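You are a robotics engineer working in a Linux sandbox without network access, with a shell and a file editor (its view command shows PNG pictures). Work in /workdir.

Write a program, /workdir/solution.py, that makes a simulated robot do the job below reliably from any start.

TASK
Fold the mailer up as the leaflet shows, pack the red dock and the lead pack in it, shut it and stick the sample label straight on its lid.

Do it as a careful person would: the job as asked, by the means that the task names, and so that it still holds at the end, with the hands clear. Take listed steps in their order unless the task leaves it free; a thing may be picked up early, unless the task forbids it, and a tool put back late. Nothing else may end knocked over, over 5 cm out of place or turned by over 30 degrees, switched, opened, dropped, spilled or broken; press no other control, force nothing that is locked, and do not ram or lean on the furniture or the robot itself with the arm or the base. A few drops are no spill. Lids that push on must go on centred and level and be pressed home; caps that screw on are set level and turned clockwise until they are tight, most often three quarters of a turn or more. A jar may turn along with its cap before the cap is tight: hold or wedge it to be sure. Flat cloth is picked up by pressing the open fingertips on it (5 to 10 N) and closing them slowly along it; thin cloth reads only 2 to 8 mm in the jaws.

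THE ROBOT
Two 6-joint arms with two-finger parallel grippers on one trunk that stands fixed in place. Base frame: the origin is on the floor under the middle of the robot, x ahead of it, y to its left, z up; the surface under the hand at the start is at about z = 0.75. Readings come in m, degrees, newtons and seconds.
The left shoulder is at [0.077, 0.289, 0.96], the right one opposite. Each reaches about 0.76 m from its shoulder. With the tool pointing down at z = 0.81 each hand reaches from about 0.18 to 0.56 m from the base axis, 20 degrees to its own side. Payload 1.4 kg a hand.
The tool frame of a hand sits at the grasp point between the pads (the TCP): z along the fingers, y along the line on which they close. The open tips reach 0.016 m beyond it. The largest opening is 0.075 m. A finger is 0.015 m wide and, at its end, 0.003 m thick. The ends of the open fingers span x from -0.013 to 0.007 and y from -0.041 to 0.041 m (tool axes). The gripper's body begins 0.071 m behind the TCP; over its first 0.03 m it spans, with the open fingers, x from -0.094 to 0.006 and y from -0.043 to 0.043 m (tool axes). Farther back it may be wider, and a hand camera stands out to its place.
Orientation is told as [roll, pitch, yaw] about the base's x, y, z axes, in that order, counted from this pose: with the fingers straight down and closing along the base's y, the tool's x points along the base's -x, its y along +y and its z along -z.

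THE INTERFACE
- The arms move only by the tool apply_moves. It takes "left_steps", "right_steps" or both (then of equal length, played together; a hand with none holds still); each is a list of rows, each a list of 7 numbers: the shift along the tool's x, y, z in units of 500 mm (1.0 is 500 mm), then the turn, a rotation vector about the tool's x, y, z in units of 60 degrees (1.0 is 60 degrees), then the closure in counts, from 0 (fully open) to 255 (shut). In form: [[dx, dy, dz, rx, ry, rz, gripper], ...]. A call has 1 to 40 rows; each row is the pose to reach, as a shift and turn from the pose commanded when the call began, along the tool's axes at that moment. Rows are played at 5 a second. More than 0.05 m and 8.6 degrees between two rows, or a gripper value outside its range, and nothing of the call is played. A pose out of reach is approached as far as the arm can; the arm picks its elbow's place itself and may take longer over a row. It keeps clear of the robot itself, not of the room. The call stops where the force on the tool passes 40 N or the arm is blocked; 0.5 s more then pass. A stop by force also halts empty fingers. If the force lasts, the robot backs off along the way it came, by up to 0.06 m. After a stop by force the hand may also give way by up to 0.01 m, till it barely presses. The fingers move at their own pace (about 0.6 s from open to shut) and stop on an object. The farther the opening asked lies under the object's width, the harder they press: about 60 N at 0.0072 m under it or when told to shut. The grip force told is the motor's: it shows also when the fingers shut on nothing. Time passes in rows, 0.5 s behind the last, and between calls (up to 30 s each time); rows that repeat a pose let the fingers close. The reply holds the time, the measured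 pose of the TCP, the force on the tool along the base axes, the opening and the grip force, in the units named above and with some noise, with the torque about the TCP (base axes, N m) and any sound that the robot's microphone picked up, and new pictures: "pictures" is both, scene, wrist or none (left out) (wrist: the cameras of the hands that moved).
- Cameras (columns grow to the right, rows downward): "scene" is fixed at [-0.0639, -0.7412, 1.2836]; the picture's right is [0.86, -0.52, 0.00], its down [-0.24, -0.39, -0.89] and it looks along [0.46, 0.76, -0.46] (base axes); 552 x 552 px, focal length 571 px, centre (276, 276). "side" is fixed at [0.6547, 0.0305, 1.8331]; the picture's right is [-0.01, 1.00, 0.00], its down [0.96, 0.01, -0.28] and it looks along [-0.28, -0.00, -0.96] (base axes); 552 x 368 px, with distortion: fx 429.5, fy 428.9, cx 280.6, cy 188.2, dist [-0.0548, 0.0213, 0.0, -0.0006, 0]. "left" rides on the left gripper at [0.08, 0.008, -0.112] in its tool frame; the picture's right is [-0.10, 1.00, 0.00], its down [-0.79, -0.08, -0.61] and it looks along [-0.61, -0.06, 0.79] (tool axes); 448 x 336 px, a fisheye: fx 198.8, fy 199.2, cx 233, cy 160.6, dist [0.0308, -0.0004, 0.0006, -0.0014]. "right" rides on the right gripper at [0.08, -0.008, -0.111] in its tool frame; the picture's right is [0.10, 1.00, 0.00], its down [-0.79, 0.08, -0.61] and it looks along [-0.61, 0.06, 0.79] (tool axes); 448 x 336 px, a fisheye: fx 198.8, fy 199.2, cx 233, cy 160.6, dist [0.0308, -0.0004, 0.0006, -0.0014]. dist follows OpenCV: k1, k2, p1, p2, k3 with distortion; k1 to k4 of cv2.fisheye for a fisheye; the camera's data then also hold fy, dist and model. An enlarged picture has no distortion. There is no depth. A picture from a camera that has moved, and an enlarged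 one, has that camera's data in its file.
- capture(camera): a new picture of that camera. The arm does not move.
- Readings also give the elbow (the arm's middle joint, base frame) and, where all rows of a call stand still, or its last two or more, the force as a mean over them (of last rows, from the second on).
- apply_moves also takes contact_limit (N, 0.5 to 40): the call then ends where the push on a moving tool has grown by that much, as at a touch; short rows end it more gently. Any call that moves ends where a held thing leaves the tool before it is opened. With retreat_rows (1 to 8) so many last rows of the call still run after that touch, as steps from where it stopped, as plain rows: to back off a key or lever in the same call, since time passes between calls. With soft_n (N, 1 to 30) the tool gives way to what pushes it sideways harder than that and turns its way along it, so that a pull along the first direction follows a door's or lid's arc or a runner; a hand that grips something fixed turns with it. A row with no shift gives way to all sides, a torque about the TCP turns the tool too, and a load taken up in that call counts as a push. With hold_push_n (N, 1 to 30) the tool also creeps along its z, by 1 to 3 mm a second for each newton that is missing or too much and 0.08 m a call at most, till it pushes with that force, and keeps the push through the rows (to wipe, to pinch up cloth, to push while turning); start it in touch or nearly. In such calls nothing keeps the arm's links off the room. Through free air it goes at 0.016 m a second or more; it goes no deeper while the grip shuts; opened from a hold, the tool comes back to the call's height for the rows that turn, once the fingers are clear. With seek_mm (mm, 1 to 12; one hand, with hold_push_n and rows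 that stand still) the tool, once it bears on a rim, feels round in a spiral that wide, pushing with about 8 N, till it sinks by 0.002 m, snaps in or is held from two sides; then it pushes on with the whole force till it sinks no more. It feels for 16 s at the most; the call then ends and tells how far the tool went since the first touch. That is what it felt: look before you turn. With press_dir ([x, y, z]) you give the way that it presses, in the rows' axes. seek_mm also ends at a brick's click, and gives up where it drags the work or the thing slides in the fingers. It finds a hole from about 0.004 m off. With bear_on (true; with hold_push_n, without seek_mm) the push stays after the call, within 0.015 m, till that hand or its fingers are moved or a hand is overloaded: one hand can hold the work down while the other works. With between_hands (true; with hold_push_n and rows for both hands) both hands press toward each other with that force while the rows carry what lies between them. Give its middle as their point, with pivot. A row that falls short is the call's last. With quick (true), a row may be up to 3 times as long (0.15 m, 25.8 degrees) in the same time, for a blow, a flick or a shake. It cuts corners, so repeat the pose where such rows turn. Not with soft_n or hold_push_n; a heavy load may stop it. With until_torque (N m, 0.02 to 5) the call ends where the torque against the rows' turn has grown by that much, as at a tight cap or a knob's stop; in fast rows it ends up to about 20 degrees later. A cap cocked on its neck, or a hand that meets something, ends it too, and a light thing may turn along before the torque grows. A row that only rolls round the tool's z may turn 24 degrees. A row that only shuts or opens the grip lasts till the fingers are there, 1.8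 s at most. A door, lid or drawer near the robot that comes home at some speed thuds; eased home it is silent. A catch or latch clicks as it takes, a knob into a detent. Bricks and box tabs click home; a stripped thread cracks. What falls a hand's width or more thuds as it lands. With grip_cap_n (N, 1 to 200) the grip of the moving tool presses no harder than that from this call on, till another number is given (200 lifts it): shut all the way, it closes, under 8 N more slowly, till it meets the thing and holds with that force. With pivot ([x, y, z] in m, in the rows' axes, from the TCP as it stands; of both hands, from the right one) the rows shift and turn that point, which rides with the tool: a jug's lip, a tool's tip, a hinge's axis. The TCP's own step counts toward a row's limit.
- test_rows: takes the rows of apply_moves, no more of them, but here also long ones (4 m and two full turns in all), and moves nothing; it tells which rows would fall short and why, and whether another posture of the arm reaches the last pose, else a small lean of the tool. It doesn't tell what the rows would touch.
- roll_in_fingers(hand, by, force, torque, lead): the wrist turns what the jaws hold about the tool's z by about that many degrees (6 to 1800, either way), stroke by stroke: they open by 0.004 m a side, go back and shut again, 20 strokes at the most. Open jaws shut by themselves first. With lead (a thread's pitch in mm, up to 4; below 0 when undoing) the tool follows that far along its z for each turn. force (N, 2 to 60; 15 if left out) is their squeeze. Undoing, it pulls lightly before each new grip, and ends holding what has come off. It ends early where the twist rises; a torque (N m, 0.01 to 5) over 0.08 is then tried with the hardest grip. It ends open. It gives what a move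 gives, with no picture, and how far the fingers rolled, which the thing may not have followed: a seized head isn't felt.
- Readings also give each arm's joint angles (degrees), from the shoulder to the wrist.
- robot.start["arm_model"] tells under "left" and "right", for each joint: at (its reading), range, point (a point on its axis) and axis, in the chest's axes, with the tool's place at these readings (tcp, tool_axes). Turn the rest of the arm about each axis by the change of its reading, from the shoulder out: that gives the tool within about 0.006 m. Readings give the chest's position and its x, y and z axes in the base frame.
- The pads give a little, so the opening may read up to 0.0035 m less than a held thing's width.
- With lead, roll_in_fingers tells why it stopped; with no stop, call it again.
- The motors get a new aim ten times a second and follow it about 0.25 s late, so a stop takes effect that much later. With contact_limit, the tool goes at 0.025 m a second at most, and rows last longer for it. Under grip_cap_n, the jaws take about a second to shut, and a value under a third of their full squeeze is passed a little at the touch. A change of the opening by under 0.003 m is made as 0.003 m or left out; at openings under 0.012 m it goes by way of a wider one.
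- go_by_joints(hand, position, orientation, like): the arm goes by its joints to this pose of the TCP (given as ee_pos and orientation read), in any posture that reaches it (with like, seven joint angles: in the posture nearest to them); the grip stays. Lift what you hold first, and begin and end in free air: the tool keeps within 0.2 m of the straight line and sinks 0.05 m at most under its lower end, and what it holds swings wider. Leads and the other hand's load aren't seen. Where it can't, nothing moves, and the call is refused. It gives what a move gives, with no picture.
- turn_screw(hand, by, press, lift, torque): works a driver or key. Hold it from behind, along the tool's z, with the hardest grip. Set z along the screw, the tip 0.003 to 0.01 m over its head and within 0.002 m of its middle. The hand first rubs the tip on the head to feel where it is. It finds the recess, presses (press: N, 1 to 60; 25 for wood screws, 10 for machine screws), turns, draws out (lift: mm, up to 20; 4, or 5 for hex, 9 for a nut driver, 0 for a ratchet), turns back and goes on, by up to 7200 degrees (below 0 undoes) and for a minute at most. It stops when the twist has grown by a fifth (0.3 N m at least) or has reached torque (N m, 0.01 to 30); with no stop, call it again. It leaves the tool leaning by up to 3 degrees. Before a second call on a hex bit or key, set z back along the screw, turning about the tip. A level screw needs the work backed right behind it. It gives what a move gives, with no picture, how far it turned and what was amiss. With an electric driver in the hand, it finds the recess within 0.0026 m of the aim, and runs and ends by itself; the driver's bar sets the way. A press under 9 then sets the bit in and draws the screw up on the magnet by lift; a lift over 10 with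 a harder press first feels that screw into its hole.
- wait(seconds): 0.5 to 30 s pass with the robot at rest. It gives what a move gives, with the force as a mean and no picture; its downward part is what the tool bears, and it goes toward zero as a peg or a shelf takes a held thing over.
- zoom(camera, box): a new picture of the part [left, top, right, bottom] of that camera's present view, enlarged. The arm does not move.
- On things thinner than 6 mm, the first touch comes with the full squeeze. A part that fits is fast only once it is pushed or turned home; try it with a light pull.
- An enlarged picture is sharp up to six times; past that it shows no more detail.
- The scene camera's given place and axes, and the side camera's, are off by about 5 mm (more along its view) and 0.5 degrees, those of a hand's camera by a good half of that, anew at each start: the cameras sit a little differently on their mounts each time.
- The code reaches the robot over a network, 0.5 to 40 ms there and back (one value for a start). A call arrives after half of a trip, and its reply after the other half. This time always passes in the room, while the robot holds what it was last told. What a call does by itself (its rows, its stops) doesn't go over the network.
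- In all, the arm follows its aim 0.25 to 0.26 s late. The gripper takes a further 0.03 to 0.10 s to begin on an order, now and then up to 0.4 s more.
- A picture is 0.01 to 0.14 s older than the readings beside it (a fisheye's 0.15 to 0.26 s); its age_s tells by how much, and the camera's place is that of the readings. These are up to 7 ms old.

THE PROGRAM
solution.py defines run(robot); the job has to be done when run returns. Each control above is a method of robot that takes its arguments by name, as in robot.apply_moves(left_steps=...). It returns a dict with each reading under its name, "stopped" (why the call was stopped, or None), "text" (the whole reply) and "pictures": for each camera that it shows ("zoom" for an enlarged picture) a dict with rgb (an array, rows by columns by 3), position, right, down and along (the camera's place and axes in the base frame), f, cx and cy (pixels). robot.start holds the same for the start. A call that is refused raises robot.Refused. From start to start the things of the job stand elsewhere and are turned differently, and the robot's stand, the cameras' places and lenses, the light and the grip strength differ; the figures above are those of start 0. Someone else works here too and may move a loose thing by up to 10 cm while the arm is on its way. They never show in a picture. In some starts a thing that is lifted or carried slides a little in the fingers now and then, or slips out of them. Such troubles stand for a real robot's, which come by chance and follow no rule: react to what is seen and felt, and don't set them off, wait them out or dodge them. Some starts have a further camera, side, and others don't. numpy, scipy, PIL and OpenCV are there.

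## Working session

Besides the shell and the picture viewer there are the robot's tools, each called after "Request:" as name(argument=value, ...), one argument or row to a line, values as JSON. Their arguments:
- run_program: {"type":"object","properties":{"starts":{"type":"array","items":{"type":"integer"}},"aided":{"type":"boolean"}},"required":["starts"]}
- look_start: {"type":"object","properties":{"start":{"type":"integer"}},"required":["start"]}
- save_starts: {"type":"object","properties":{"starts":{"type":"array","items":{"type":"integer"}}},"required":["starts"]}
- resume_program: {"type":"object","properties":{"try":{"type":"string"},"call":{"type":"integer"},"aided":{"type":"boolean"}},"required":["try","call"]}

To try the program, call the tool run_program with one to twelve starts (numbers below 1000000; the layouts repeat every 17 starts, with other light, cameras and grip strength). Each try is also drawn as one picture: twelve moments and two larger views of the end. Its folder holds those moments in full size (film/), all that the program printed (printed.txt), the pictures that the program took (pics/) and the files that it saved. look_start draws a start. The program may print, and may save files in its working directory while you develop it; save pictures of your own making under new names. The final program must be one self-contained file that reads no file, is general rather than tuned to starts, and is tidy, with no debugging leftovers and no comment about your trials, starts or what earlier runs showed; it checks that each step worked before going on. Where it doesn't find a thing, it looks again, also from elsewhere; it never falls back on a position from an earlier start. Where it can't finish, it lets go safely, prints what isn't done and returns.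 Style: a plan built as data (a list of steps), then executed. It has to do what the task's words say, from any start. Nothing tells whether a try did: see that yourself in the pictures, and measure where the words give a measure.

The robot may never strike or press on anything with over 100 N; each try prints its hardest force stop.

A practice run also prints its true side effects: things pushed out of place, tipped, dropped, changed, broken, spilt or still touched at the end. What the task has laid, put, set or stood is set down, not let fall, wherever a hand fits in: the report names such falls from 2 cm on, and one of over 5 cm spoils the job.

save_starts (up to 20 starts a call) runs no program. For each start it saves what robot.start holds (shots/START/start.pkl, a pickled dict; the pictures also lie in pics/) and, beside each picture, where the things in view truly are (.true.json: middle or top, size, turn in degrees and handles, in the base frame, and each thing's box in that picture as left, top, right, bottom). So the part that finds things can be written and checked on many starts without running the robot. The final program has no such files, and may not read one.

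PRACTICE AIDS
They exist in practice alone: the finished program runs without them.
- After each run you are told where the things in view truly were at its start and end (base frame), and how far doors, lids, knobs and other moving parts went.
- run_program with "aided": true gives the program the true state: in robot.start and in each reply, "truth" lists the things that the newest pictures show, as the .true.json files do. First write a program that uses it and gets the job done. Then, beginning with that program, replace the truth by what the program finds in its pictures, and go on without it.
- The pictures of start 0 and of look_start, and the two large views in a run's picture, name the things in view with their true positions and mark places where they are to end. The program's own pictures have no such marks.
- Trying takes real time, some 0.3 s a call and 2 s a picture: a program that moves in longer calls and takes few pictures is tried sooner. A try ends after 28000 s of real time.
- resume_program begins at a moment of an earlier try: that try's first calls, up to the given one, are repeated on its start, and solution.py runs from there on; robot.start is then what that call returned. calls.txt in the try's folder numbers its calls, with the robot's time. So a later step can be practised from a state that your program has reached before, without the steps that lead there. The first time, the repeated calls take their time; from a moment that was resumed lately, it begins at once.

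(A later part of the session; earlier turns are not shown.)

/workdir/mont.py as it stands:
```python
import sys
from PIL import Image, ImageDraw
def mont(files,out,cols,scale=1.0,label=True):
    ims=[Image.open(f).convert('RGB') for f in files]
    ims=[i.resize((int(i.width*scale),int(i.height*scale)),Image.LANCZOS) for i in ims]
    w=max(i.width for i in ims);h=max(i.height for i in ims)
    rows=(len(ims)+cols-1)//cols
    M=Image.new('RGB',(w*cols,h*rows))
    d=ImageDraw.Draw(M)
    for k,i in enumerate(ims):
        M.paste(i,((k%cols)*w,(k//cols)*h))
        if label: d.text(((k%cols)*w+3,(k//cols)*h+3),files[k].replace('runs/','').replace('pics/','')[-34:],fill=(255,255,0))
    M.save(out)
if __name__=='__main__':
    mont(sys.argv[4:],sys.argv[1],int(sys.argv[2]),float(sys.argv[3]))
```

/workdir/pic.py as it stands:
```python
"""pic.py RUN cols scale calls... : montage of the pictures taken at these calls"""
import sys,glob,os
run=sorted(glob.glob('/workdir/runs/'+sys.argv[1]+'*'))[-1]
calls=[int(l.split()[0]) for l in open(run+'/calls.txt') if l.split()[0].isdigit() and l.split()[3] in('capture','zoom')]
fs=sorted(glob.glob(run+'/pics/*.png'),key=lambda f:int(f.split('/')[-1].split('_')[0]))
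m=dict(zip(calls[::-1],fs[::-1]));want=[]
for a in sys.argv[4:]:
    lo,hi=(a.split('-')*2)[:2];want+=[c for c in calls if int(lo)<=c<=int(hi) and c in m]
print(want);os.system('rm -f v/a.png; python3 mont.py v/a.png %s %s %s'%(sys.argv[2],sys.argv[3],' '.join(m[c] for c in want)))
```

```bash
cd /workdir && grep -n "\.load\b\|LOADS\|find_thing\|found_again\|load_line\|room.fallen" src/*.py | cut -c1-220; cat src/j_lid.py; ls runs | grep -E '^(114|117|120|125)_' | tr '\n' ' '
```

```text
src/f_rig.py:13:        self.load, self.load_line = None, None      # what it carries, and points along its middle in the hand's frame
src/f_rig.py:202:            if arm.load:
src/f_rig.py:204:            if arm.load and arm.load_line is not None:
src/f_rig.py:205:                line = apply(arm.true_pose(q.reshape(-1, 6)), arm.load_line[None])
src/g_track.py:244:            if not arm.load and (T := watch_pose(rig, arm, swing)) is not None:
src/g_zsurvey.py:113:def find_thing(room, clues, name):
src/g_zsurvey.py:118:        for c in clues if name in room.fallen or not roll else []:
src/g_zsurvey.py:174:            rig.travel(arm, home_pose(arm) @ pose(rot(EZ, swing * arm.s), np.zeros(3)), None if arm.load else OPEN)
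src/g_zsurvey.py:191:        if name not in room.packed and (T := find_thing(room, clues, name)) is not None:
src/g_zsurvey.py:209:    arm = rig.other(arm) if arm.load else arm
src/g_zsurvey.py:210:    if not rig.other(arm).load and (above := rig.free_pose(arm, T @ pose(DOWN, mm(20, 0, 190)))) is not None:
src/g_zsurvey.py:222:    spots = [(*room.places['tray'][:2, 3], 0)] if name in LOADS and 'tray' in room.places else []
src/g_zsurvey.py:223:    for spot in (flat_pose(*place) for place in spots + IN_REACH[::1 if name in LOADS else -1] + BESIDE):
src/g_zsurvey.py:225:            if (T := find_thing(room, look_down(rig, spot, 0.02, 0.11), name)) is not None:
src/g_zsurvey.py:237:def found_again(room, clues, name, expected):
src/g_zsurvey.py:239:    if (T := find_thing(room, clues, name)) is None:
src/i_fold.py:75:    rig.move(arm, arm.goal, None if arm.load else min(arm.width + 0.016, OPEN))
src/i_fold.py:322:            if not arm.load and rig.room.folds[panel] > least and rig.room.folds['lid' if panel == 'front' else 'back'] < 15]
src/k_pack.py:6:LOADS = {'pack': Load(mm(-10, 0, 10), 0.036, 14, mm(3, -24, 0)), 'dock': Load(mm(-11, 0, 25), 0.04, 25, mm(3, 26, 0))}
src/k_pack.py:11:    load = LOADS[name]
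src/k_pack.py:21:    room, load, T = rig.room, LOADS[name], located(rig, name)
src/k_pack.py:33:    stroke.frame = found_again(room, close_up(rig, arm, apply(T, load.spot * EZ)), name, stroke.frame)
src/k_pack.py:37:    arm.load, arm.load_line = (name, lean), apply(inv(arm.goal) @ stroke.frame, [mm(x, 0, 0) + load.spot * EZ for x in (-20, 0, 20)])
src/k_pack.py:45:    name = arm.load[0]
src/k_pack.py:48:        arm.load = None
src/k_pack.py:54:    return next((arm for arm in rig.arms.values() if arm.load and arm.load[0] == name), None)
src/k_pack.py:59:    load = LOADS[name]
src/k_pack.py:69:    return putting(arm, room.M @ shift(LOADS[name].seat), name, PACKING_LEAN)
src/k_pack.py:81:                    for stroke in (putting(arm, np.eye(4), *arm.load), taking(arm, np.eye(4), arm.load[0], PACKING_LEAN))], 0)
src/k_pack.py:82:    return putting(arm, T[(np.minimum(free, 0.075) - abs(yaw) / 6000 - 0.03 * tight ** 4).argmax()], *arm.load)
src/k_pack.py:86:    arm, name = stroke.arm, stroke.arm.load[0]
src/k_pack.py:96:    arm.load = None
src/k_pack.py:107:    if arm.load[1] != PACKING_LEAN:
src/k_pack.py:118:    for name in LOADS:
src/k_pack.py:119:        if not carrier(rig, name) and (T := find_thing(clues, name)) is not None and gap(T, room.M)[0] < 0.15:
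src/k_pack.py:132:    if room.folds['lid'] > 80 and find_thing(look_down(rig, room.M, 0.02), 'dock') is not None:
src/l_label.py:102:    stroke.frame = fit_label(clues, found_again(room, clues, 'label', room.places['label']) @ ON_FEEDER, (6, 6, 5, 1, 1, 5))
src/l_label.py:111:            arm.load, arm.load_line = ('label', grasp), None
src/l_label.py:133:    stroke = laying(arm, room, arm.load[1]).choose(room)
src/l_label.py:139:    arm.load = None
src/l_label.py:151:    stroke = laying(arm, rig.room, arm.load[1])
src/l_label.py:155:    arm.load = None
src/l_label.py:182:    first, second = (packing(nearest_arm(rig, located(rig, name)), rig.room, name).choose(rig.room) for name in LOADS)
src/p_plan.py:74:    *[Step('packing', 'pack the ' + name, pack, (name,), packed(name), 6, look_inside) for name in LOADS],
src/p_plan.py:129:            elif arm.load:


# ---------------------------------------------------------------- the lid
def bend_tuck(rig, peak=112):
    """The tuck is left well short of square: its spring against the front wall is what keeps the lid shut."""
    room = rig.room
    moments = [({'tuck': a, 'lid': min(room.folds['lid'], -0.52 * a)}, np.interp(a, [0, 25, 140], [0, 1.2, 2.4]), -EZ)
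               for a in np.linspace(room.folds['tuck'], peak, 7)[1:]]
    ending = [{'tuck': 96, 'lid': -52}, {'tuck': 82, 'lid': -34}, {'tuck': 68, 'lid': -17}, {'tuck': 66, 'lid': -34}]
    perform_alone(rig, [stroke for arm in rig.arms.values() for stroke in
                        pinching(arm, room, 'tuck', mm(247, arm.s * 46, 0.8), -arm.s * EY, moments, -15 * arm.s, ending)], dwell=8)


def bend_wing(rig, side, peak=86):
    room, s, wing = rig.room, SIDE[side], 'wing ' + side
    first = max(room.folds[wing], 18)
    moments = [({wing: a}, 0, panel_pose(room, 'lid')[:3, 2]) for a in np.linspace(first, peak, 4)[1:]]
    strokes = pinching(rig.arms[side], room, wing, mm(170, s * 106, 0.8), -s * EY, moments, -15 * s, None, {wing: first}, 0.056)
    perform(rig, strokes, holding(rig, (0, 20), (10, 15), 16), dwell=3)


def crease_wing(rig, side, peak=165):
    """One fingertip pushes the wing over while the other finger passes behind the lid and backs it."""
    room, s, arm, wing, strokes = rig.room, SIDE[side], rig.arms[side], 'wing ' + side, []
    rest, lid = room.folds[wing], panel_pose(room, 'lid')
    corner = apply(lid, mm(170, s * (WING_Y + 1), 0))
    for camera in (EX, -EX):
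        axes = lid[:3, :3] @ rot(s * EX, 20) @ pointing(rot(EZ, -15 * s) @ (-s * EY), camera)
        finger = np.sign(axes[:, 1] @ lid[:3, 2])

        def at(angle, r, slack, push=0.0, fold=None, **more):
            face = on_face(room, wing, mm(170, s * (WING_Y + r), 0), {wing: angle})
            span = finger * axes[:, 1] @ (face['point'] - corner)
            return key(axes=axes, opening=span + slack / 1000, push=-s * push * EY, folds={wing: fold or angle}, finger=finger, half=PAD, **face, **more)
        work = [at(a, r, slack, push, ways=EY) for a, r, slack, push in
                [(58, 42, 24, 1), (78, 41, 20, 1.8), (98, 40, 14, 2.4), (118, 38, 4, 2.6), (142, 37, 0, 2), (peak, 36, 0, 0.5)] if a > rest + 5]
        parts = ([at(min(rest - 12, 68), 42, 30, fold=rest, back=back) for back in (0.06, 0.015)], [], work,
                 [at(125, 37, 4), at(75, 38, 16, fold=92), at(72, 38, 16, fold=92, back=0.04, step=0.014)])
        strokes.append(Stroke(arm, room.M, parts, ([12 * axes[:, 1]], ()), (wing, 'lid'), reach=0.07))
    perform(rig, strokes, steadying(rig) if room.packed else holding(rig, (15, 10), (8, 15)), dwell=4)


def across_lid(camera, lean):
    """Axes of a hand that closes from front to back, and which of its fingers is the rear one."""
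    axes = pointing(rot(-EY, lean) @ -EZ, camera)
    return axes, np.sign(axes[0, 1])


def steadying(rig):
    """The other hand's fingers lie across the side wall on its side during a stroke."""
    def hold(stroke):
        arm = rig.other(stroke.arm)
        return best_of([bearing(stroke, arm, mm(-30, arm.s * 70, 64), pointing([0.3, -0.85 * arm.s, -0.5], camera), 13, np.diag([7, 12, 12]))
                        for camera in (EX, -EX)], rig.room)
    return hold


def standing(arm, room, peak=36):
    """The hand comes under the lid from the side and pushes it over."""
    return pressing(arm, room, 'lid', lambda _: mm(190, arm.s * 40, 0), peak, 2.0,
                    lambda angle: pointing([0.15, -0.85 * arm.s, np.interp(angle, [-60, 10], [-0.4, -0.8])], -EX), freedom=0.3, beside=['wing ' + arm.hand])


def stand_lid(rig):
    perform(rig, [standing(arm, rig.room) for arm in rig.arms.values()], steadying(rig), dwell=4)


SHUT_LID = dict.fromkeys(('lid', 'tuck', 'wing left', 'wing right'), 90.0)
# Shutting the lid: its angle, how far the hand leans toward the robot, and how far it lags behind the lid's arc (mm).
SHUTTING = [(12, 0, 0), (24, 4, 1), (38, 17, 4), (50, 29, 8), (57, 35, 11), (62, 37, 12)]


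def shutting(arm, room, camera):
    """The open jaws ride on the lid's front corner: one fingertip keeps the tuck in against the wings, the other finger brings the lid down.

    Lagging keeps the corner deep between the fingers. A lid that lies too low for the tuck to pass the wall is first led back up;
    one whose tuck is in already is only pressed home."""
    lid, tuck = room.folds['lid'], room.folds['tuck']
    angles, leans, lags = np.array(SHUTTING).T

    def lagging(a, t):
        moved = shift(mm(np.interp(a, angles, lags) - np.interp(min(lid, 38), angles, lags), 0, 0))
        return dict(moved=moved, folds={'lid': a, 'tuck': t, 'floor': moved})

    def astride(a, t, opening=None, **more):
        folds, (axes, rear) = {'lid': a, 'tuck': t}, across_lid(camera, np.interp(a, angles, leans))
        face, across = on_face(room, 'tuck', mm(TUCK_X + 38, arm.s * 20, 0), folds), rear * axes[:, 1]
        T = panel_pose(room, 'lid', folds)
        to_corner = apply(T, mm(TUCK_X, 0, 0)) - face['point']
        span = to_corner @ across if a < 0 else to_corner @ T[:3, 2] / (across @ T[:3, 2])
        return key(axes=axes, opening=opening or min(span, OPEN), finger=-rear, half=PAD, **face, **more)

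    def on_lid(a, lean, opening, push, **more):
        axes, rear = across_lid(camera, lean)
        point = apply(panel_pose(room, 'lid', {'lid': a}), mm(186, arm.s * 20, 0))
        return key(point, axes, opening, -push * EZ, finger=rear, half=NO_PUSH, **lagging(a, np.interp(a, [65, 90], [108, 90])), **more)
    first = min(lid, 38)
    work = [astride(first, 108, 0.052, **lagging(first, 108))]
    work += [astride(a, 114, ways=[EX, EZ], **lagging(a, 114)) for a in (first, *angles[angles > first + 4])]
    work += [on_lid(67, 12, 0.04, 1.5, step=0.003), on_lid(75, 10, OPEN, 2, step=0.004), on_lid(83, 12, OPEN, 2)]
    work += [on_lid(90, 14, OPEN, push, step=0.004) for push in (5, 12)]
    if lid > 72:
        parts = [on_lid(75, 10, OPEN, 0, back=back) for back in (0.06, 0.025)], [], work[-3:]
    else:
        parts = [astride(lid, tuck - 12, 0.06, back=back) for back in (0.04, 0.008)], [astride(lid, tuck + 4, 0.06)], work
    leaving = [on_lid(90, 14, OPEN, 0), dict(on_lid(90, 14, OPEN, 0, back=0.12, step=0.016), folds={'lid': 45, 'tuck': 88})]
    stroke = Stroke(arm, room.M, (*parts, leaving), ([-12 * arm.s * EX], ()), ('lid', 'tuck', 'front'), [mm(0, 8, 0)], 0.06, 0.33)
    stroke.x[0] = 1.6
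    return stroke


def shut_lid(rig):
    perform_alone(rig, [shutting(arm, rig.room, camera) for arm in rig.arms.values() for camera in (EY, -EY)], dwell=12)
114_start118 114_start135 114_start153 114_start155 114_start156 114_start157 114_start159 114_start162 114_start163 114_start164 114_start165 114_start167 117_start152 117_start169 117_start170 117_start172 117_start175 117_start177 117_start178 117_start180 117_start181 117_start184 117_start185 117_start187 120_start170 120_start185 120_start186 120_start188 120_start190 120_start191 120_start193 120_start195 120_start196 120_start197 120_start199 120_start200 125_start204 125_start205 125_start206 125_start207 125_start208 125_start209 125_start210 125_start211 125_start212 125_start213 125_start214 125_start215 
```

```bash
cd /workdir && ls runs/125_start204 | head -20; cat runs/125_start204/printed.txt | tail -12 | cut -c1-250; for r in runs/120_*; do echo $r $(grep -n -A40 '## pack the' $r/log.txt | grep -E '##|== @|load|inside|TROUBLE' | cut -c1-40 | sed 's/^[0-9]*[-:]//' | tr -s ' ' | head -14 | tr '\n' '|'); done | cut -c1-420
```

```text
calls.txt
film
film.png
pics
printed.txt
solution.py
While trying to roll in the left wall: a move fell short: stopped in row 12 (left hand): the force on the tool passed its limit at 40 N (the readings are from after the stop); the commanded pose is now the measured one.
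While trying to roll in the left wall: a move fell short: stopped in row 11 (left hand): the force on the tool passed its limit at 40 N (the readings are from after the stop); the commanded pose is now the measured one.
While trying to pack the dock: the dock is not in the hand.
While trying to pack the dock: the dock is not where it was.
While trying to pack the dock: the dock is not where it was.
While trying to pack the dock: the dock is not where it was.
While trying to pack the dock: the dock is not where it was.
Stopped: no try to pack the dock worked. Not done: pack the dock, crease the left wing anew, crease the right wing anew, place the mailer for the label, stand the lid up, shut the lid, stick the label on, press the label down.
runs/120_start170 ## pack the pack| load 35.7 11.8| load 35.7 12.3|== @532 t950 q0.76/1 back=90 BEL=90 | inside pack [ 14.2 -28. ] -179.7|## pack the dock| load 39.6 23.1| load 39.6 22.7|== @551 t979 q0.74/1 back=90 BEL=90 | inside pack [ 14.1 -27.6] 179.6|## pack the dock| load 37.8 20.3| load 37.8 20.5|== @574 t1011 q0.76/1 back=90 BEL=90|
runs/120_start185 ## pack the pack| load 35.2 11.6| load 35.2 12.0|== @626 t1093 q0.78/1 back=90 BEL=90|## pack the pack| load 36.0 14.8| load 36.0 14.2|== @649 t1124 q0.77/1 back=90 BEL=90| inside pack [ 5.9 -25.3] -0.8|## pack the dock| load 38.8 21.5| load 38.8 21.8|== @673 t1157 q0.80/1 back=90 BEL=90| inside dock [ 9.9 20.3] -179.9|
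runs/120_start186 ## pack the pack| load 34.9 13.7| load 34.9 13.0|== @787 t1360 q0.85/1 back=90 BEL=90| inside pack [ 12.8 -21.2] -0.4|## pack the dock| load 38.0 22.9| load 38.0 22.9|== @809 t1390 q0.84/1 back=90 BEL=90| inside pack [ 12.2 -22.2] 0.1| inside dock [-2.3 21.3] 0.2|## place the mailer for the label|== @822 t1422 q0.83/1 back=90 BEL=90|## place the mailer for the label|
runs/120_start188 ## pack the pack| load 35.5 12.3| load 35.3 12.4|== @525 t920 q0.83/1 back=90 BEL=90 | inside pack [ 3.4 -25.5] -0.6|## pack the dock| load 40.7 21.7| load 40.7 22.1|== @547 t950 q0.82/1 back=90 BEL=90 | inside pack [ 3.7 -26.1] -0.5| inside dock [ 2.8 22.5] 176.4|## place the mailer for the label|== @562 t984 q0.80/1 back=90 BEL=90 |## place the mailer for the label|
runs/120_start190 ## pack the pack| load 35.2 11.4| load 35.2 11.6|== @557 t972 q0.82/1 back=90 BEL=90 | inside pack [ 9.3 -22.7] -0.8|## pack the dock| load 39.2 24.3| load 39.2 24.2|== @580 t1004 q0.81/1 back=90 BEL=90| inside pack [ 9.7 -22.6] -0.3| inside dock [ 8. 25.9] 2.2|## place the mailer for the label|== @595 t1038 q0.76/1 back=90 BEL=90|## place the mailer for the label|
runs/120_start191 ## pack the pack| load 35.1 11.5| load 35.1 11.9|== @536 t950 q0.76/1 back=90 BEL=90 | inside pack [ 7.1 -21.2] -179.6|## pack the dock| load 40.3 23.4| load 40.3 23.8|== @559 t983 q0.73/1 back=90 BEL=90 | inside pack [ 5.8 -20.6] -179.4| inside dock [ 6.2 27.5] 3.4|## place the mailer for the label|== @573 t1016 q0.71/1 back=90 BEL=90|## place the mailer for the label|
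runs/120_start193 ## pack the pack| load 35.2 12.8| load 35.2 11.9|== @569 t993 q0.80/1 back=90 BEL=90 | inside pack [ 14.6 -22.7] -178.9|## pack the dock| load 40.8 25.1| load 40.8 24.0|== @591 t1025 q0.77/1 back=90 BEL=90| inside pack [ 10.9 -22.3] -178.7| inside dock [13. 29.4] -2.2|## place the mailer for the label|== @605 t1059 q0.72/1 back=90 BEL=90|## place the mailer for the label|
runs/120_start195
runs/120_start196 ## pack the pack| load 35.4 9.7| load 35.4 9.9|== @519 t912 q0.77/1 back=90 BEL=90 | inside pack [ 6.6 -27.2] -1.5|## pack the dock| load 40.0 26.0| load 40.0 24.9|== @542 t943 q0.78/1 back=90 BEL=90 | inside pack [ 6.1 -25.8] -1.2| inside dock [ 7.3 22.6] -0.3|## place the mailer for the label|== @557 t977 q0.73/1 back=90 BEL=90 |## place the mailer for the label|
runs/120_start197 ## pack the pack| load 35.0 14.0| load 35.0 14.1|== @538 t925 q0.79/1 back=90 BEL=90 | inside pack [ 15.5 -22. ] 179.9|## pack the dock| load 38.6 22.2| load 38.6 21.7|== @559 t955 q0.75/1 back=90 BEL=90 | inside pack [ 13.6 -21.8] -179.8| inside dock [10.4 27.6] -178.0|## place the mailer for the label|== @572 t986 q0.71/1 back=90 BEL=90 |## place the mailer for the label|
runs/120_start199 ## pack the pack|TROUBLE the pack is not where it was|== @552 t980 q0.82/1 back=90 BEL=90 |## pack the pack| load 35.2 10.9| load 35.2 11.0|== @574 t1010 q0.81/1 back=90 BEL=90| inside pack [ 7.4 -23.1] -179.9|## pack the dock| load 39.2 22.4| load 39.2 22.7|== @596 t1040 q0.82/1 back=90 BEL=90| inside pack [ 7.6 -22.4] -179.7| inside dock [ 7.1 27.2] 3.0|
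runs/120_start200 ## pack the pack| load 35.4 9.9| load 35.4 9.9|== @515 t913 q0.78/1 back=90 BEL=90 | inside pack [ 5.7 -26.7] 178.9|## pack the dock| load 40.8 21.2| load 40.8 21.2|== @537 t943 q0.76/1 back=90 BEL=90 | inside pack [ 4.5 -26.1] 179.0| inside dock [11.7 23.2] 0.2|## place the mailer for the label|== @550 t976 q0.72/1 back=90 BEL=90 |## place the mailer for the label|
```

```bash
cd /workdir && sed -n 1,135p src/i_fold.py
```

```text
# ---------------------------------------------------------------- folding
HOLD_N, SCOOP_GAP = 20.0, 0.05
ANY_WAY = np.diag([25.0, 25.0, 55.0])


def panel_pose(room, panel, folds=None):
    return panel_poses(np.eye(4), {**room.folds, **(folds or {})})[panel]


def sprung(folds, kept=0.5):
    """The folds once the hand has let go."""
    return {name: np.sign(a) * np.clip(abs(a) - 22, 0, kept * abs(a)) for name, a in folds.items()}


def at_ease(arm, frame, point, lean=0.45):
    """Axes, in that frame, of a hand that points down and away from its shoulder."""
    outward = unit((apply(frame, point) - CHAIN[arm.hand][0][0]) * [1, 1, 0]) @ frame[:3, :3]
    return pointing(lean * outward - EZ, -outward)


def bearing(stroke, arm, point, axes, force, freedom, slide=()):
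    """One hand's shut fingertips press down on a point during the other one's stroke."""
    states, tips = [k['folds'] for k in stroke.keys], dict(point=point, axes=axes)
    parts = ([key(back=0.07, **tips), key(back=0.008, step=0.014, **dict(tips, point=point + 0.1 * point[2] * EZ))],
             [key(push=-1.5 * EZ, step=0.002, **tips), key(push=-force * EZ, **tips)],
             [key(push=-force * EZ, folds=folds, **tips) for folds in states[stroke.works:stroke.leaves][::-2][:3]],
             [key(push=-1.5 * EZ, folds=states[-1], **tips), key(back=0.07, step=0.015, folds=states[-1], **dict(tips, point=point + 0.3 * point[2] * EZ))])
    return Stroke(arm, stroke.frame, parts, (freedom, ()), ('bench', *(name for name in NAMES if point[2] > 0.03 and arm.hand in name)), slide)


def holding(rig, centre=(0, 0), play=(12, 20), force=HOLD_N):
    """The other hand presses the flat card on the bench during a stroke; centre's y counts toward that hand."""
    def hold(stroke):
        arm = rig.other(stroke.arm)
        point = mm(centre[0], arm.s * centre[1], 1.6)
        return bearing(stroke, arm, point, at_ease(arm, rig.room.M, point), force, ANY_WAY, [mm(play[0], 0, 0), mm(0, play[1], 0)])
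    return hold


def perform(rig, strokes, holds, dwell=0, finish=None):
    """One hand holds the mailer down while the other plays the best of the strokes."""
    stroke, hold = plan_pair(rig.room, strokes, holds)
    arm, tight = stroke.arm, max(stroke.tight, hold.tight)
    if make_room(rig, strokes, tight, hold.keys[0]['point']):
        return
    if tight > 0.9:
        why(stroke, rig.room, Sweep(hold.bodies())), why(hold, rig.room, Sweep(stroke.bodies()))  # DEV
        raise NoRoom('there is no room for both hands')
    rig.room.worked, rig.room.carried = stroke.keys[-1]['folds'], 0
    rig.room.tried[stroke.kind] += stroke.kind is not None
    rig.clear_way(arm, hold.bodies())
    hold.come(rig)
    hold.meet(rig)
    try:
        stroke.begin(rig)
        if not stroke.work(rig):
            raise Trouble('the %s hand lost its way' % arm.hand)
        if dwell:
            rig.wait(dwell)
        if finish:
            finish(stroke, hold)
        stroke.leave(rig)
        rig.flush()
    except Trouble:
        if hold.arm.at_work and gap(hold.arm.pose, hold.poses()[hold.works - 1])[0] < 0.03:
            hold.play(rig, hold.works - 1, hold.works)
            rig.flush()
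        draw_back(rig, arm)
        raise
    rig.room.folds.update(rig.room.worked)
    hold.leave(rig)


def draw_back(rig, arm):
    rig.move(arm, arm.goal, None if arm.load else min(arm.width + 0.016, OPEN))
    rig.rise(arm, 0.065)
    arm.at_work = False
    rig.flush()


def play_alone(rig, stroke, dwell=0):
    log('   plan', stroke.arm.hand, round(stroke.tight, 2), stroke.x.round(1))  # DEV
    rig.clear_way(rig.other(stroke.arm), stroke.bodies())
    stroke.begin(rig)
    worked = {name: a for name, a in stroke.keys[-1]['folds'].items() if name != 'floor'}
    rig.room.worked = {**rig.room.worked, **worked}
    stroke.work(rig)
    if dwell:
        rig.wait(dwell)
    stroke.leave(rig)
    rig.room.folds.update(worked)


def perform_alone(rig, strokes, dwell=0):
    stroke = best_of(strokes, rig.room)
    if not make_room(rig, strokes, stroke.tight):
        play_alone(rig, stroke, dwell)
        rig.room.carried = 0


def scooping(arm, room, panel, edge, inward, moments, slide=(), side_lean=15):
    """One pad meets a panel's edge and carries it up, with the other finger over the card.

    A moment gives the folds, how far the edge has climbed the pad, and the push along the card and across it.
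    Beyond the bench the pad sinks, so the hand leans more to keep the other finger up."""
    along, foot, strokes = np.cross(EZ, inward), edge * [1, 1, 0], []
    start = apply(panel_pose(room, panel), foot)
    gained, low = np.clip(start[2], 0, 0.01), start[2] < 0.012
    sinks = low and room.free_bench(apply(room.M, [start]))[0] < 0.002
    start, down = start - gained * EZ, -(2.0 * low + 1.5 * sinks) * EZ
    for s in (1, -1):
        axes = pointing(np.tan(np.radians(15 if sinks else 3.3)) * inward - EZ, s * along)
        pad, before, work = dict(axes=axes, opening=SCOOP_GAP, finger=-np.sign(axes[:, 1] @ inward), half=PAD), start - 0.008 * inward, []
        for folds, climb, push, lift in moments:
            T = panel_pose(room, panel, folds)
            point, share = apply(T, foot) - max(climb / 1000, gained) * EZ, np.clip(2 * T[:3, 2] @ inward - 0.8, 0, 1)
            work.append(key(point, push=T[:3, :3] @ (push * inward + lift * EZ), folds=folds, share=share, ways=T[:3, 2],
                            step=np.interp(point[2], [0.016, 0.04], [0.002, 0.008]), **pad))
        after = dict(pad, point=apply(panel_pose(room, panel, sprung(folds)), foot) - 0.012 * inward, share=share, folds=sprung(folds))
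        parts = ([key(before, back=0.045, **pad), key(before + 0.008 * EZ, step=0.012, **pad)],
                 [key(before, push=down, step=0.002, feel=[EZ] * bool(low and not sinks), **pad)]
                 + [key(start, push=min(push, moments[0][2]) * inward + down, step=0.003, **pad) for push in (3.5, 3.5, 4.5, 5.5)]
                 + [key(start, push=moments[0][2] * inward + down, feel=[EX, EY], **pad)],
                 work, [key(back=-0.004, **after), key(back=0.03, step=0.014, **after)])
        strokes.append(Stroke(arm, room.M, parts, ([side_lean * inward], [20 * inward, 12 * along, 8 * EZ]), ('bench', panel), slide, 0.04))
        strokes[-1].price[0], strokes[-1].kind = (0.03 + 0.3 * (gained < 0.003)) * (side_lean / 15) ** 2, (panel, *edge, s * (panel != 'front'))
    return strokes


def arc(creases, rest, peak, lift):
    """The moments of a scoop about creases that bend together. A flat panel is only kinked: friction alone carries its edge."""
    if rest < 2.8:
        return [(dict.fromkeys(creases, a), 0, max(3.0 + 0.085 * lift * a, 6), lift * a / 20) for a in (6, 13, 20, 27)]
    angles = [a for a in (14, 25, 40, 56, 72, 90) if rest + 4 < a < peak - 6] + [peak]
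    return [(dict.fromkeys(creases, a), np.interp(a, [45, 90], [0, 10]), np.interp(a, [25, 60], [1.2 + lift, 0]),
```

```bash
cd /workdir && sed -n 84,201p src/l_label.py; sed -n 225,316p src/g_track.py
```

```text
        peels = {grasp: peeling(arm, T, grasp).choose(room) for grasp in grasps}
        costs = {grasp: peel.cost + max(grasp.turn / 55, -grasp.turn / 90) ** 2 + (0.4 * grasp.steep) ** 2 for grasp, peel in peels.items()}
        grasp = min(costs, key=costs.get)
        ways.append((costs[grasp], peels[grasp], laying(arm, room, grasp).choose(room), grasp))
    return ways


def peel_label(rig):
    """The hand looks at the label from close by before it takes it."""
    room, (_, stroke, lay, grasp) = rig.room, min(label_ways(rig), key=lambda way: way[0] + way[2].cost)
    arm = stroke.arm
    if max(stroke.tight, lay.tight) > 0.9:
        forget(room, 'label')
        raise NoRoom('no hand gets the label onto the lid')
    log('   plan', arm.hand, tuple(grasp), round(stroke.tight, 2), stroke.x.round(1))  # DEV
    rig.clear_way(rig.other(arm), stroke.bodies())
    stroke.come(rig)
    clues = close_up(rig, arm, stroke.frame[:3, 3])
    stroke.frame = fit_label(clues, found_again(room, clues, 'label', room.places['label']) @ ON_FEEDER, (6, 6, 5, 1, 1, 5))
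    if stroke.frame is None:
        raise Trouble('the label cannot be made out')
    stroke.meet(rig)
    rig.settle(arm, 0.002, 2)
    forget(room, 'label')
    for _ in range(3):
        stroke.work(rig)
        if arm.width < 0.004:
            arm.load, arm.load_line = ('label', grasp), None
            return stroke.leave(rig)
        stroke.frame = stroke.frame @ shift(0.004 * EZ)
    raise Trouble('the jaws do not shut on the label')


def pinning(arm, room):
    """Ways to pin the label on the lid, while the fingers that laid it pull free of its glue."""
    spot, strokes = apply(LABEL_SEAT, mm(16, 0, 0)), []
    for lean, swing in ((0.8, 0), (0.8, 70), (0.8, -70), (0.3, 0)):
        def at(height, **more):
            return key(spot + height * EZ, at_ease(arm, room.M, spot, lean) @ rot(EZ, swing), folds=SHUT_LID, **more)
        parts = ([at(0.03, back=0.05), at(0.01)], [at(0, push=-1.5 * EZ, step=0.0016), at(0, push=-9 * EZ)], [], [at(0.01, step=0.004), at(0.03, back=0.05)])
        strokes.append(Stroke(arm, room.M, parts, (0.7 * ANY_WAY, ()), NAMES, [mm(7, 0, 0), mm(0, 8, 0)]))
    return strokes


def stick_label(rig):
    room = rig.room
    if not carrier(rig, 'label'):
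        peel_label(rig)
    arm = carrier(rig, 'label')
    stroke = laying(arm, room, arm.load[1]).choose(room)
    hold = best_of(pinning(rig.other(arm), room), room, Sweep(stroke.bodies()[:, stroke.leaves:]))
    log('   plan', arm.hand, round(stroke.tight, 2), stroke.x.round(1), round(hold.tight, 2), hold.x.round(1))  # DEV
    rig.clear_way(hold.arm, stroke.bodies())
    stroke.begin(rig)
    stroke.work(rig)
    arm.load = None
    with contextlib.suppress(Trouble):
        hold.begin(rig)
        rig.flush()
    snap(rig)  # DEV
    stroke.leave(rig)
    rig.flush()
    snap(rig)  # DEV
    hold.leave(rig)


def return_label(rig, arm):
    stroke = laying(arm, rig.room, arm.load[1])
    stroke.frame, stroke.touching = rig.room.places['feeder'] @ ON_FEEDER, ('feeder',)
    stroke.choose(rig.room).come(rig)
    stroke.work(rig)
    arm.load = None
    stroke.leave(rig)


def dabbing(arm, room):
    """The fingertips press the label down spot by spot, from its far end on."""
    axes, spots = at_ease(arm, room.M, np.zeros(3)), [apply(room.label, mm(x, y, 0)) for x in (30, 10, -10, -30) for y in (0, 20, -20)]
    dabs = [key(spot + height * EZ, axes, push=-push * EZ, step=step)
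            for spot in spots for height, push, step in ((0.009, 0, 0.01), (0, 1.5, 0.0016), (0, 4, 1), (0, 7, 1), (0, 7, 1), (0.009, 0, 0.004))]
    parts = [key(spots[0] + height * EZ, axes) for height in (0.06, 0.03)], dabs, [], [key(spots[-1] + 0.06 * EZ, axes, step=0.015)]
    return Stroke(arm, room.M, parts, (0.4 * ANY_WAY, ()), ('lid', 'tuck', 'front', 'back', 'wing left', 'wing right'), sure=0.33)


def press_label(rig):
    perform_alone(rig, [dabbing(arm, rig.room) for arm in rig.arms.values()])
    rig.flush()
    rig.room.pressed = True


def look_at_label(rig):
    room = rig.room
    look(rig)
    T = fit_label(look_down(rig, room.M, 0.065), room.M @ LABEL_SEAT, (15, 15, 2, 1, 3, 15))
    room.label = None if T is None else flat_pose(*(inv(room.M) @ T)[:2, 3], yaw_of(inv(room.M) @ T), LABEL_SEAT[2, 3])


def to_pack(rig):
    first, second = (packing(nearest_arm(rig, located(rig, name)), rig.room, name).choose(rig.room) for name in LOADS)
    return [first], [[second]]


def to_finish(rig):
    ways, later = label_ways(rig), copy.copy(rig.room)
    later.folds = {**later.folds, 'lid': 7}
    lays = [lay for cost, _, lay, _ in ways if cost < min(way[0] for way in ways) + 0.25]
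    return lays, [[shutting(arm, later, arm.s * EY) for arm in rig.arms.values()], pinning(rig.other(lays[0].arm), later)[::3]]


def place_mailer(rig, purpose):
    """While its front wall is still a handle, the mailer goes where it leaves room round the things and for the strokes of that purpose."""
    (strokes, also), room = purpose(rig), copy.copy(rig.room)
    room.things = {**room.things, **{name: block(T, 0.15, 0.11, -0.05, 0.15) for name, T in room.places.items() if name != 'tray'}}
    M, lowest, staying = best_place(room, strokes, min(stroke.tight for stroke in strokes), also, 2.2)
    if lowest < staying - 2.5:
        carry(rig, M)
    else:
        room.placed.add(purpose.__name__)


def fixed_view(rig, camera, point, radius):
    """An enlarged picture of what lies round a point, placed by the camera's corrected pose."""
    whole = rig.fixed[camera]
    view = rig.view(camera, box_round(whole, point, radius))
    view.T = whole.T @ inv(whole.told) @ view.told
    return view


def clues_of(rig, view, **options):
    balls = np.concatenate([arm_balls(arm.hand, ik(arm.hand, arm.pose), arm.width) for arm in rig.arms.values()])
    return Clues(view, balls, rig.room.things.values(), **options)


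def watch(rig, swing=0.0):
    """Pictures of the mailer from both hands, drawn back, and from the scene camera."""
    for arm in sorted(rig.arms.values(), key=lambda arm: len(arm.queue)):
        with contextlib.suppress(Trouble):
            if not arm.load and (T := watch_pose(rig, arm, swing)) is not None:
                rig.travel(arm, T, OPEN)
            rig.calm(arm)
    with contextlib.suppress(Trouble):
        rig.flush()
    views = [rig.hand_view(arm) for arm in rig.arms.values()]
    return [clues_of(rig, view) for view in views] + [clues_of(rig, fixed_view(rig, 'scene', apply(rig.room.M, mm(50, 0, 40)), 0.24), slack=(0.002, 0.15))]


def readings(room, clues):
    """What the pictures may show of the mailer, with ever less trust in what was expected."""
    locked = [name for name in NAMES if name.split()[-1] in room.clicked and 'wing' not in name or room.clicked and name in ('front', 'back')]
    loose = [name for name in NAMES[1:] if name not in locked]
    worked = [name for name in loose if name in room.worked or 'ear' in name and PANELS[name][0] in room.worked and abs(room.folds[name]) < 45]
    bent = [name for name in loose if name in worked or abs(room.folds[name]) > 2]
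    for spread, free, unsure in ((1.5, bent, worked), (4, loose, bent), (7, loose, loose)):
        yield track(copy.deepcopy(clues), room.M, {**room.folds, **dict.fromkeys(locked, 90.0)}, free, unsure, spread)


def tipped_reading(room, clues):
    """What the pictures show if the box has tipped backward, till its open lid rests on the bench."""
    x, _, z = (placed_edges(all_poses(np.eye(4), room.folds), CARRIED[NAMES.index('lid')][EDGE_PANEL])[0] - PANELS['back'][1]).T
    tipped = copy.copy(room)
    tipped.folds = {**room.folds, 'floor': turn_about(PANELS['back'][1], EY, np.degrees(np.arctan2(z, x).min()))}
    return max(readings(tipped, clues), key=lambda result: result[2])


def rolled_in(folds):
    """The sides that stand upright by themselves, as only a rolled wall does."""
    return [side for side in SIDE if folds['outer ' + side] > 84]


def hidden_folds(folds):
    """What is rolled into a side or shut in by the lid is folded square."""
    names = ['%s %s' % (name, side) for side in rolled_in(folds) for name in ('front ear', 'back ear', 'top', 'inner')]
    return dict.fromkeys(names + ['tuck', 'wing left', 'wing right'] * bool(folds['lid'] > 80), 90.0)


def look(rig):
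    """Sees where the mailer lies and how it is folded; in doubt, with a wider search and from elsewhere."""
    room, results = rig.room, []
    for swing in (0, 20, -20, 0):
        clues = watch(rig, swing)
        dump(rig, 'look', clues)  # DEV
        for result in readings(room, clues):
            results.append(result)
            M, folds, sure = max(results, key=lambda result: result[2])
            if sure > max(0.5 - 0.025 * len(results), 0.33):
                room.M, room.worked = M, {}
                room.folds.update(folds, **hidden_folds(folds))
                report(rig, sure, len(results))  # DEV
                return
        if room.folds['back'] > 45 and (tipped := tipped_reading(room, clues))[2] > max(sure + 0.1, 0.35):
            room.M, room.folds, results = *tipped[:2], []
            log('TIPPED', round(tipped[2], 2))  # DEV
            with contextlib.suppress(Trouble):
                tip_back(rig)
    raise Trouble('the mailer cannot be made out')


def hand_error(rig, arm, least=0.2):
    """The move from where a hand is thought to be to where its camera sees it against the mailer."""
    room, clue = rig.room, clues_of(rig, rig.hand_view(arm), slack=(0.004, 0.8))
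    dump(rig, 'near', [clue], tip=arm.pose)  # DEV
    thought = clue.view.T.copy()
    sure = fit_edges([clue], room.M, room.folds, [], reaches=(12, 8, 5, 3, 2), anchor=1e-5)[2]
    error = clue.view.T @ inv(thought)
    log('   near', round(sure, 2), ((error @ arm.pose - arm.pose)[:3, 3] @ room.M[:3, :3] * 1e3).round(1), np.degrees(log_rot(error[:3, :3])).round(1))  # DEV
    if sure < least:
        raise Trouble('the mailer is not as it was')
    return error
```

```bash
cd /workdir && rm -f v/a.png; python3 pic.py 125_start204 4 0.8 596-608; ls v/a.png; cat exp/r213.py | head -30
```

```text
[599, 600, 601, 603, 604, 606, 607]
v/a.png
exec(open('/workdir/exp/lib.py').read())
def run_views(run):
    votes=Counter();out=[];last=None
    P=pictures(run)
    for n,cam,f in P:
        d=json.load(open(f[:-4]+'.json'));d['rgb']=cv2.imread(f)[...,::-1]
        c=cam
        if cam=='zoom': c='scene' if d['position'][1]<-0.6 or d['position'][1]>0.6 or d['position'][2]>1.25 or d['position'][0]>0.8 else last
        else: last=cam
        votes[c]+=cast_votes(d['rgb']);d['rgb']=balanced(d['rgb'],votes[c]);out.append((n,cam,c,d))
    return out
if __name__=='__main__':
    V=run_views('125_start213')
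    trip=[V[i:i+3] for i in range(len(V)-2) if [v[1] for v in V[i:i+3]]==['left','right','zoom']]
    print([t[0][0] for t in trip])
    pickle.dump(trip,open('/tmp/t213.pkl','wb'))
    tile([t[2][3]['rgb'][150:470,90:410] for t in trip[-16:]],6)
```

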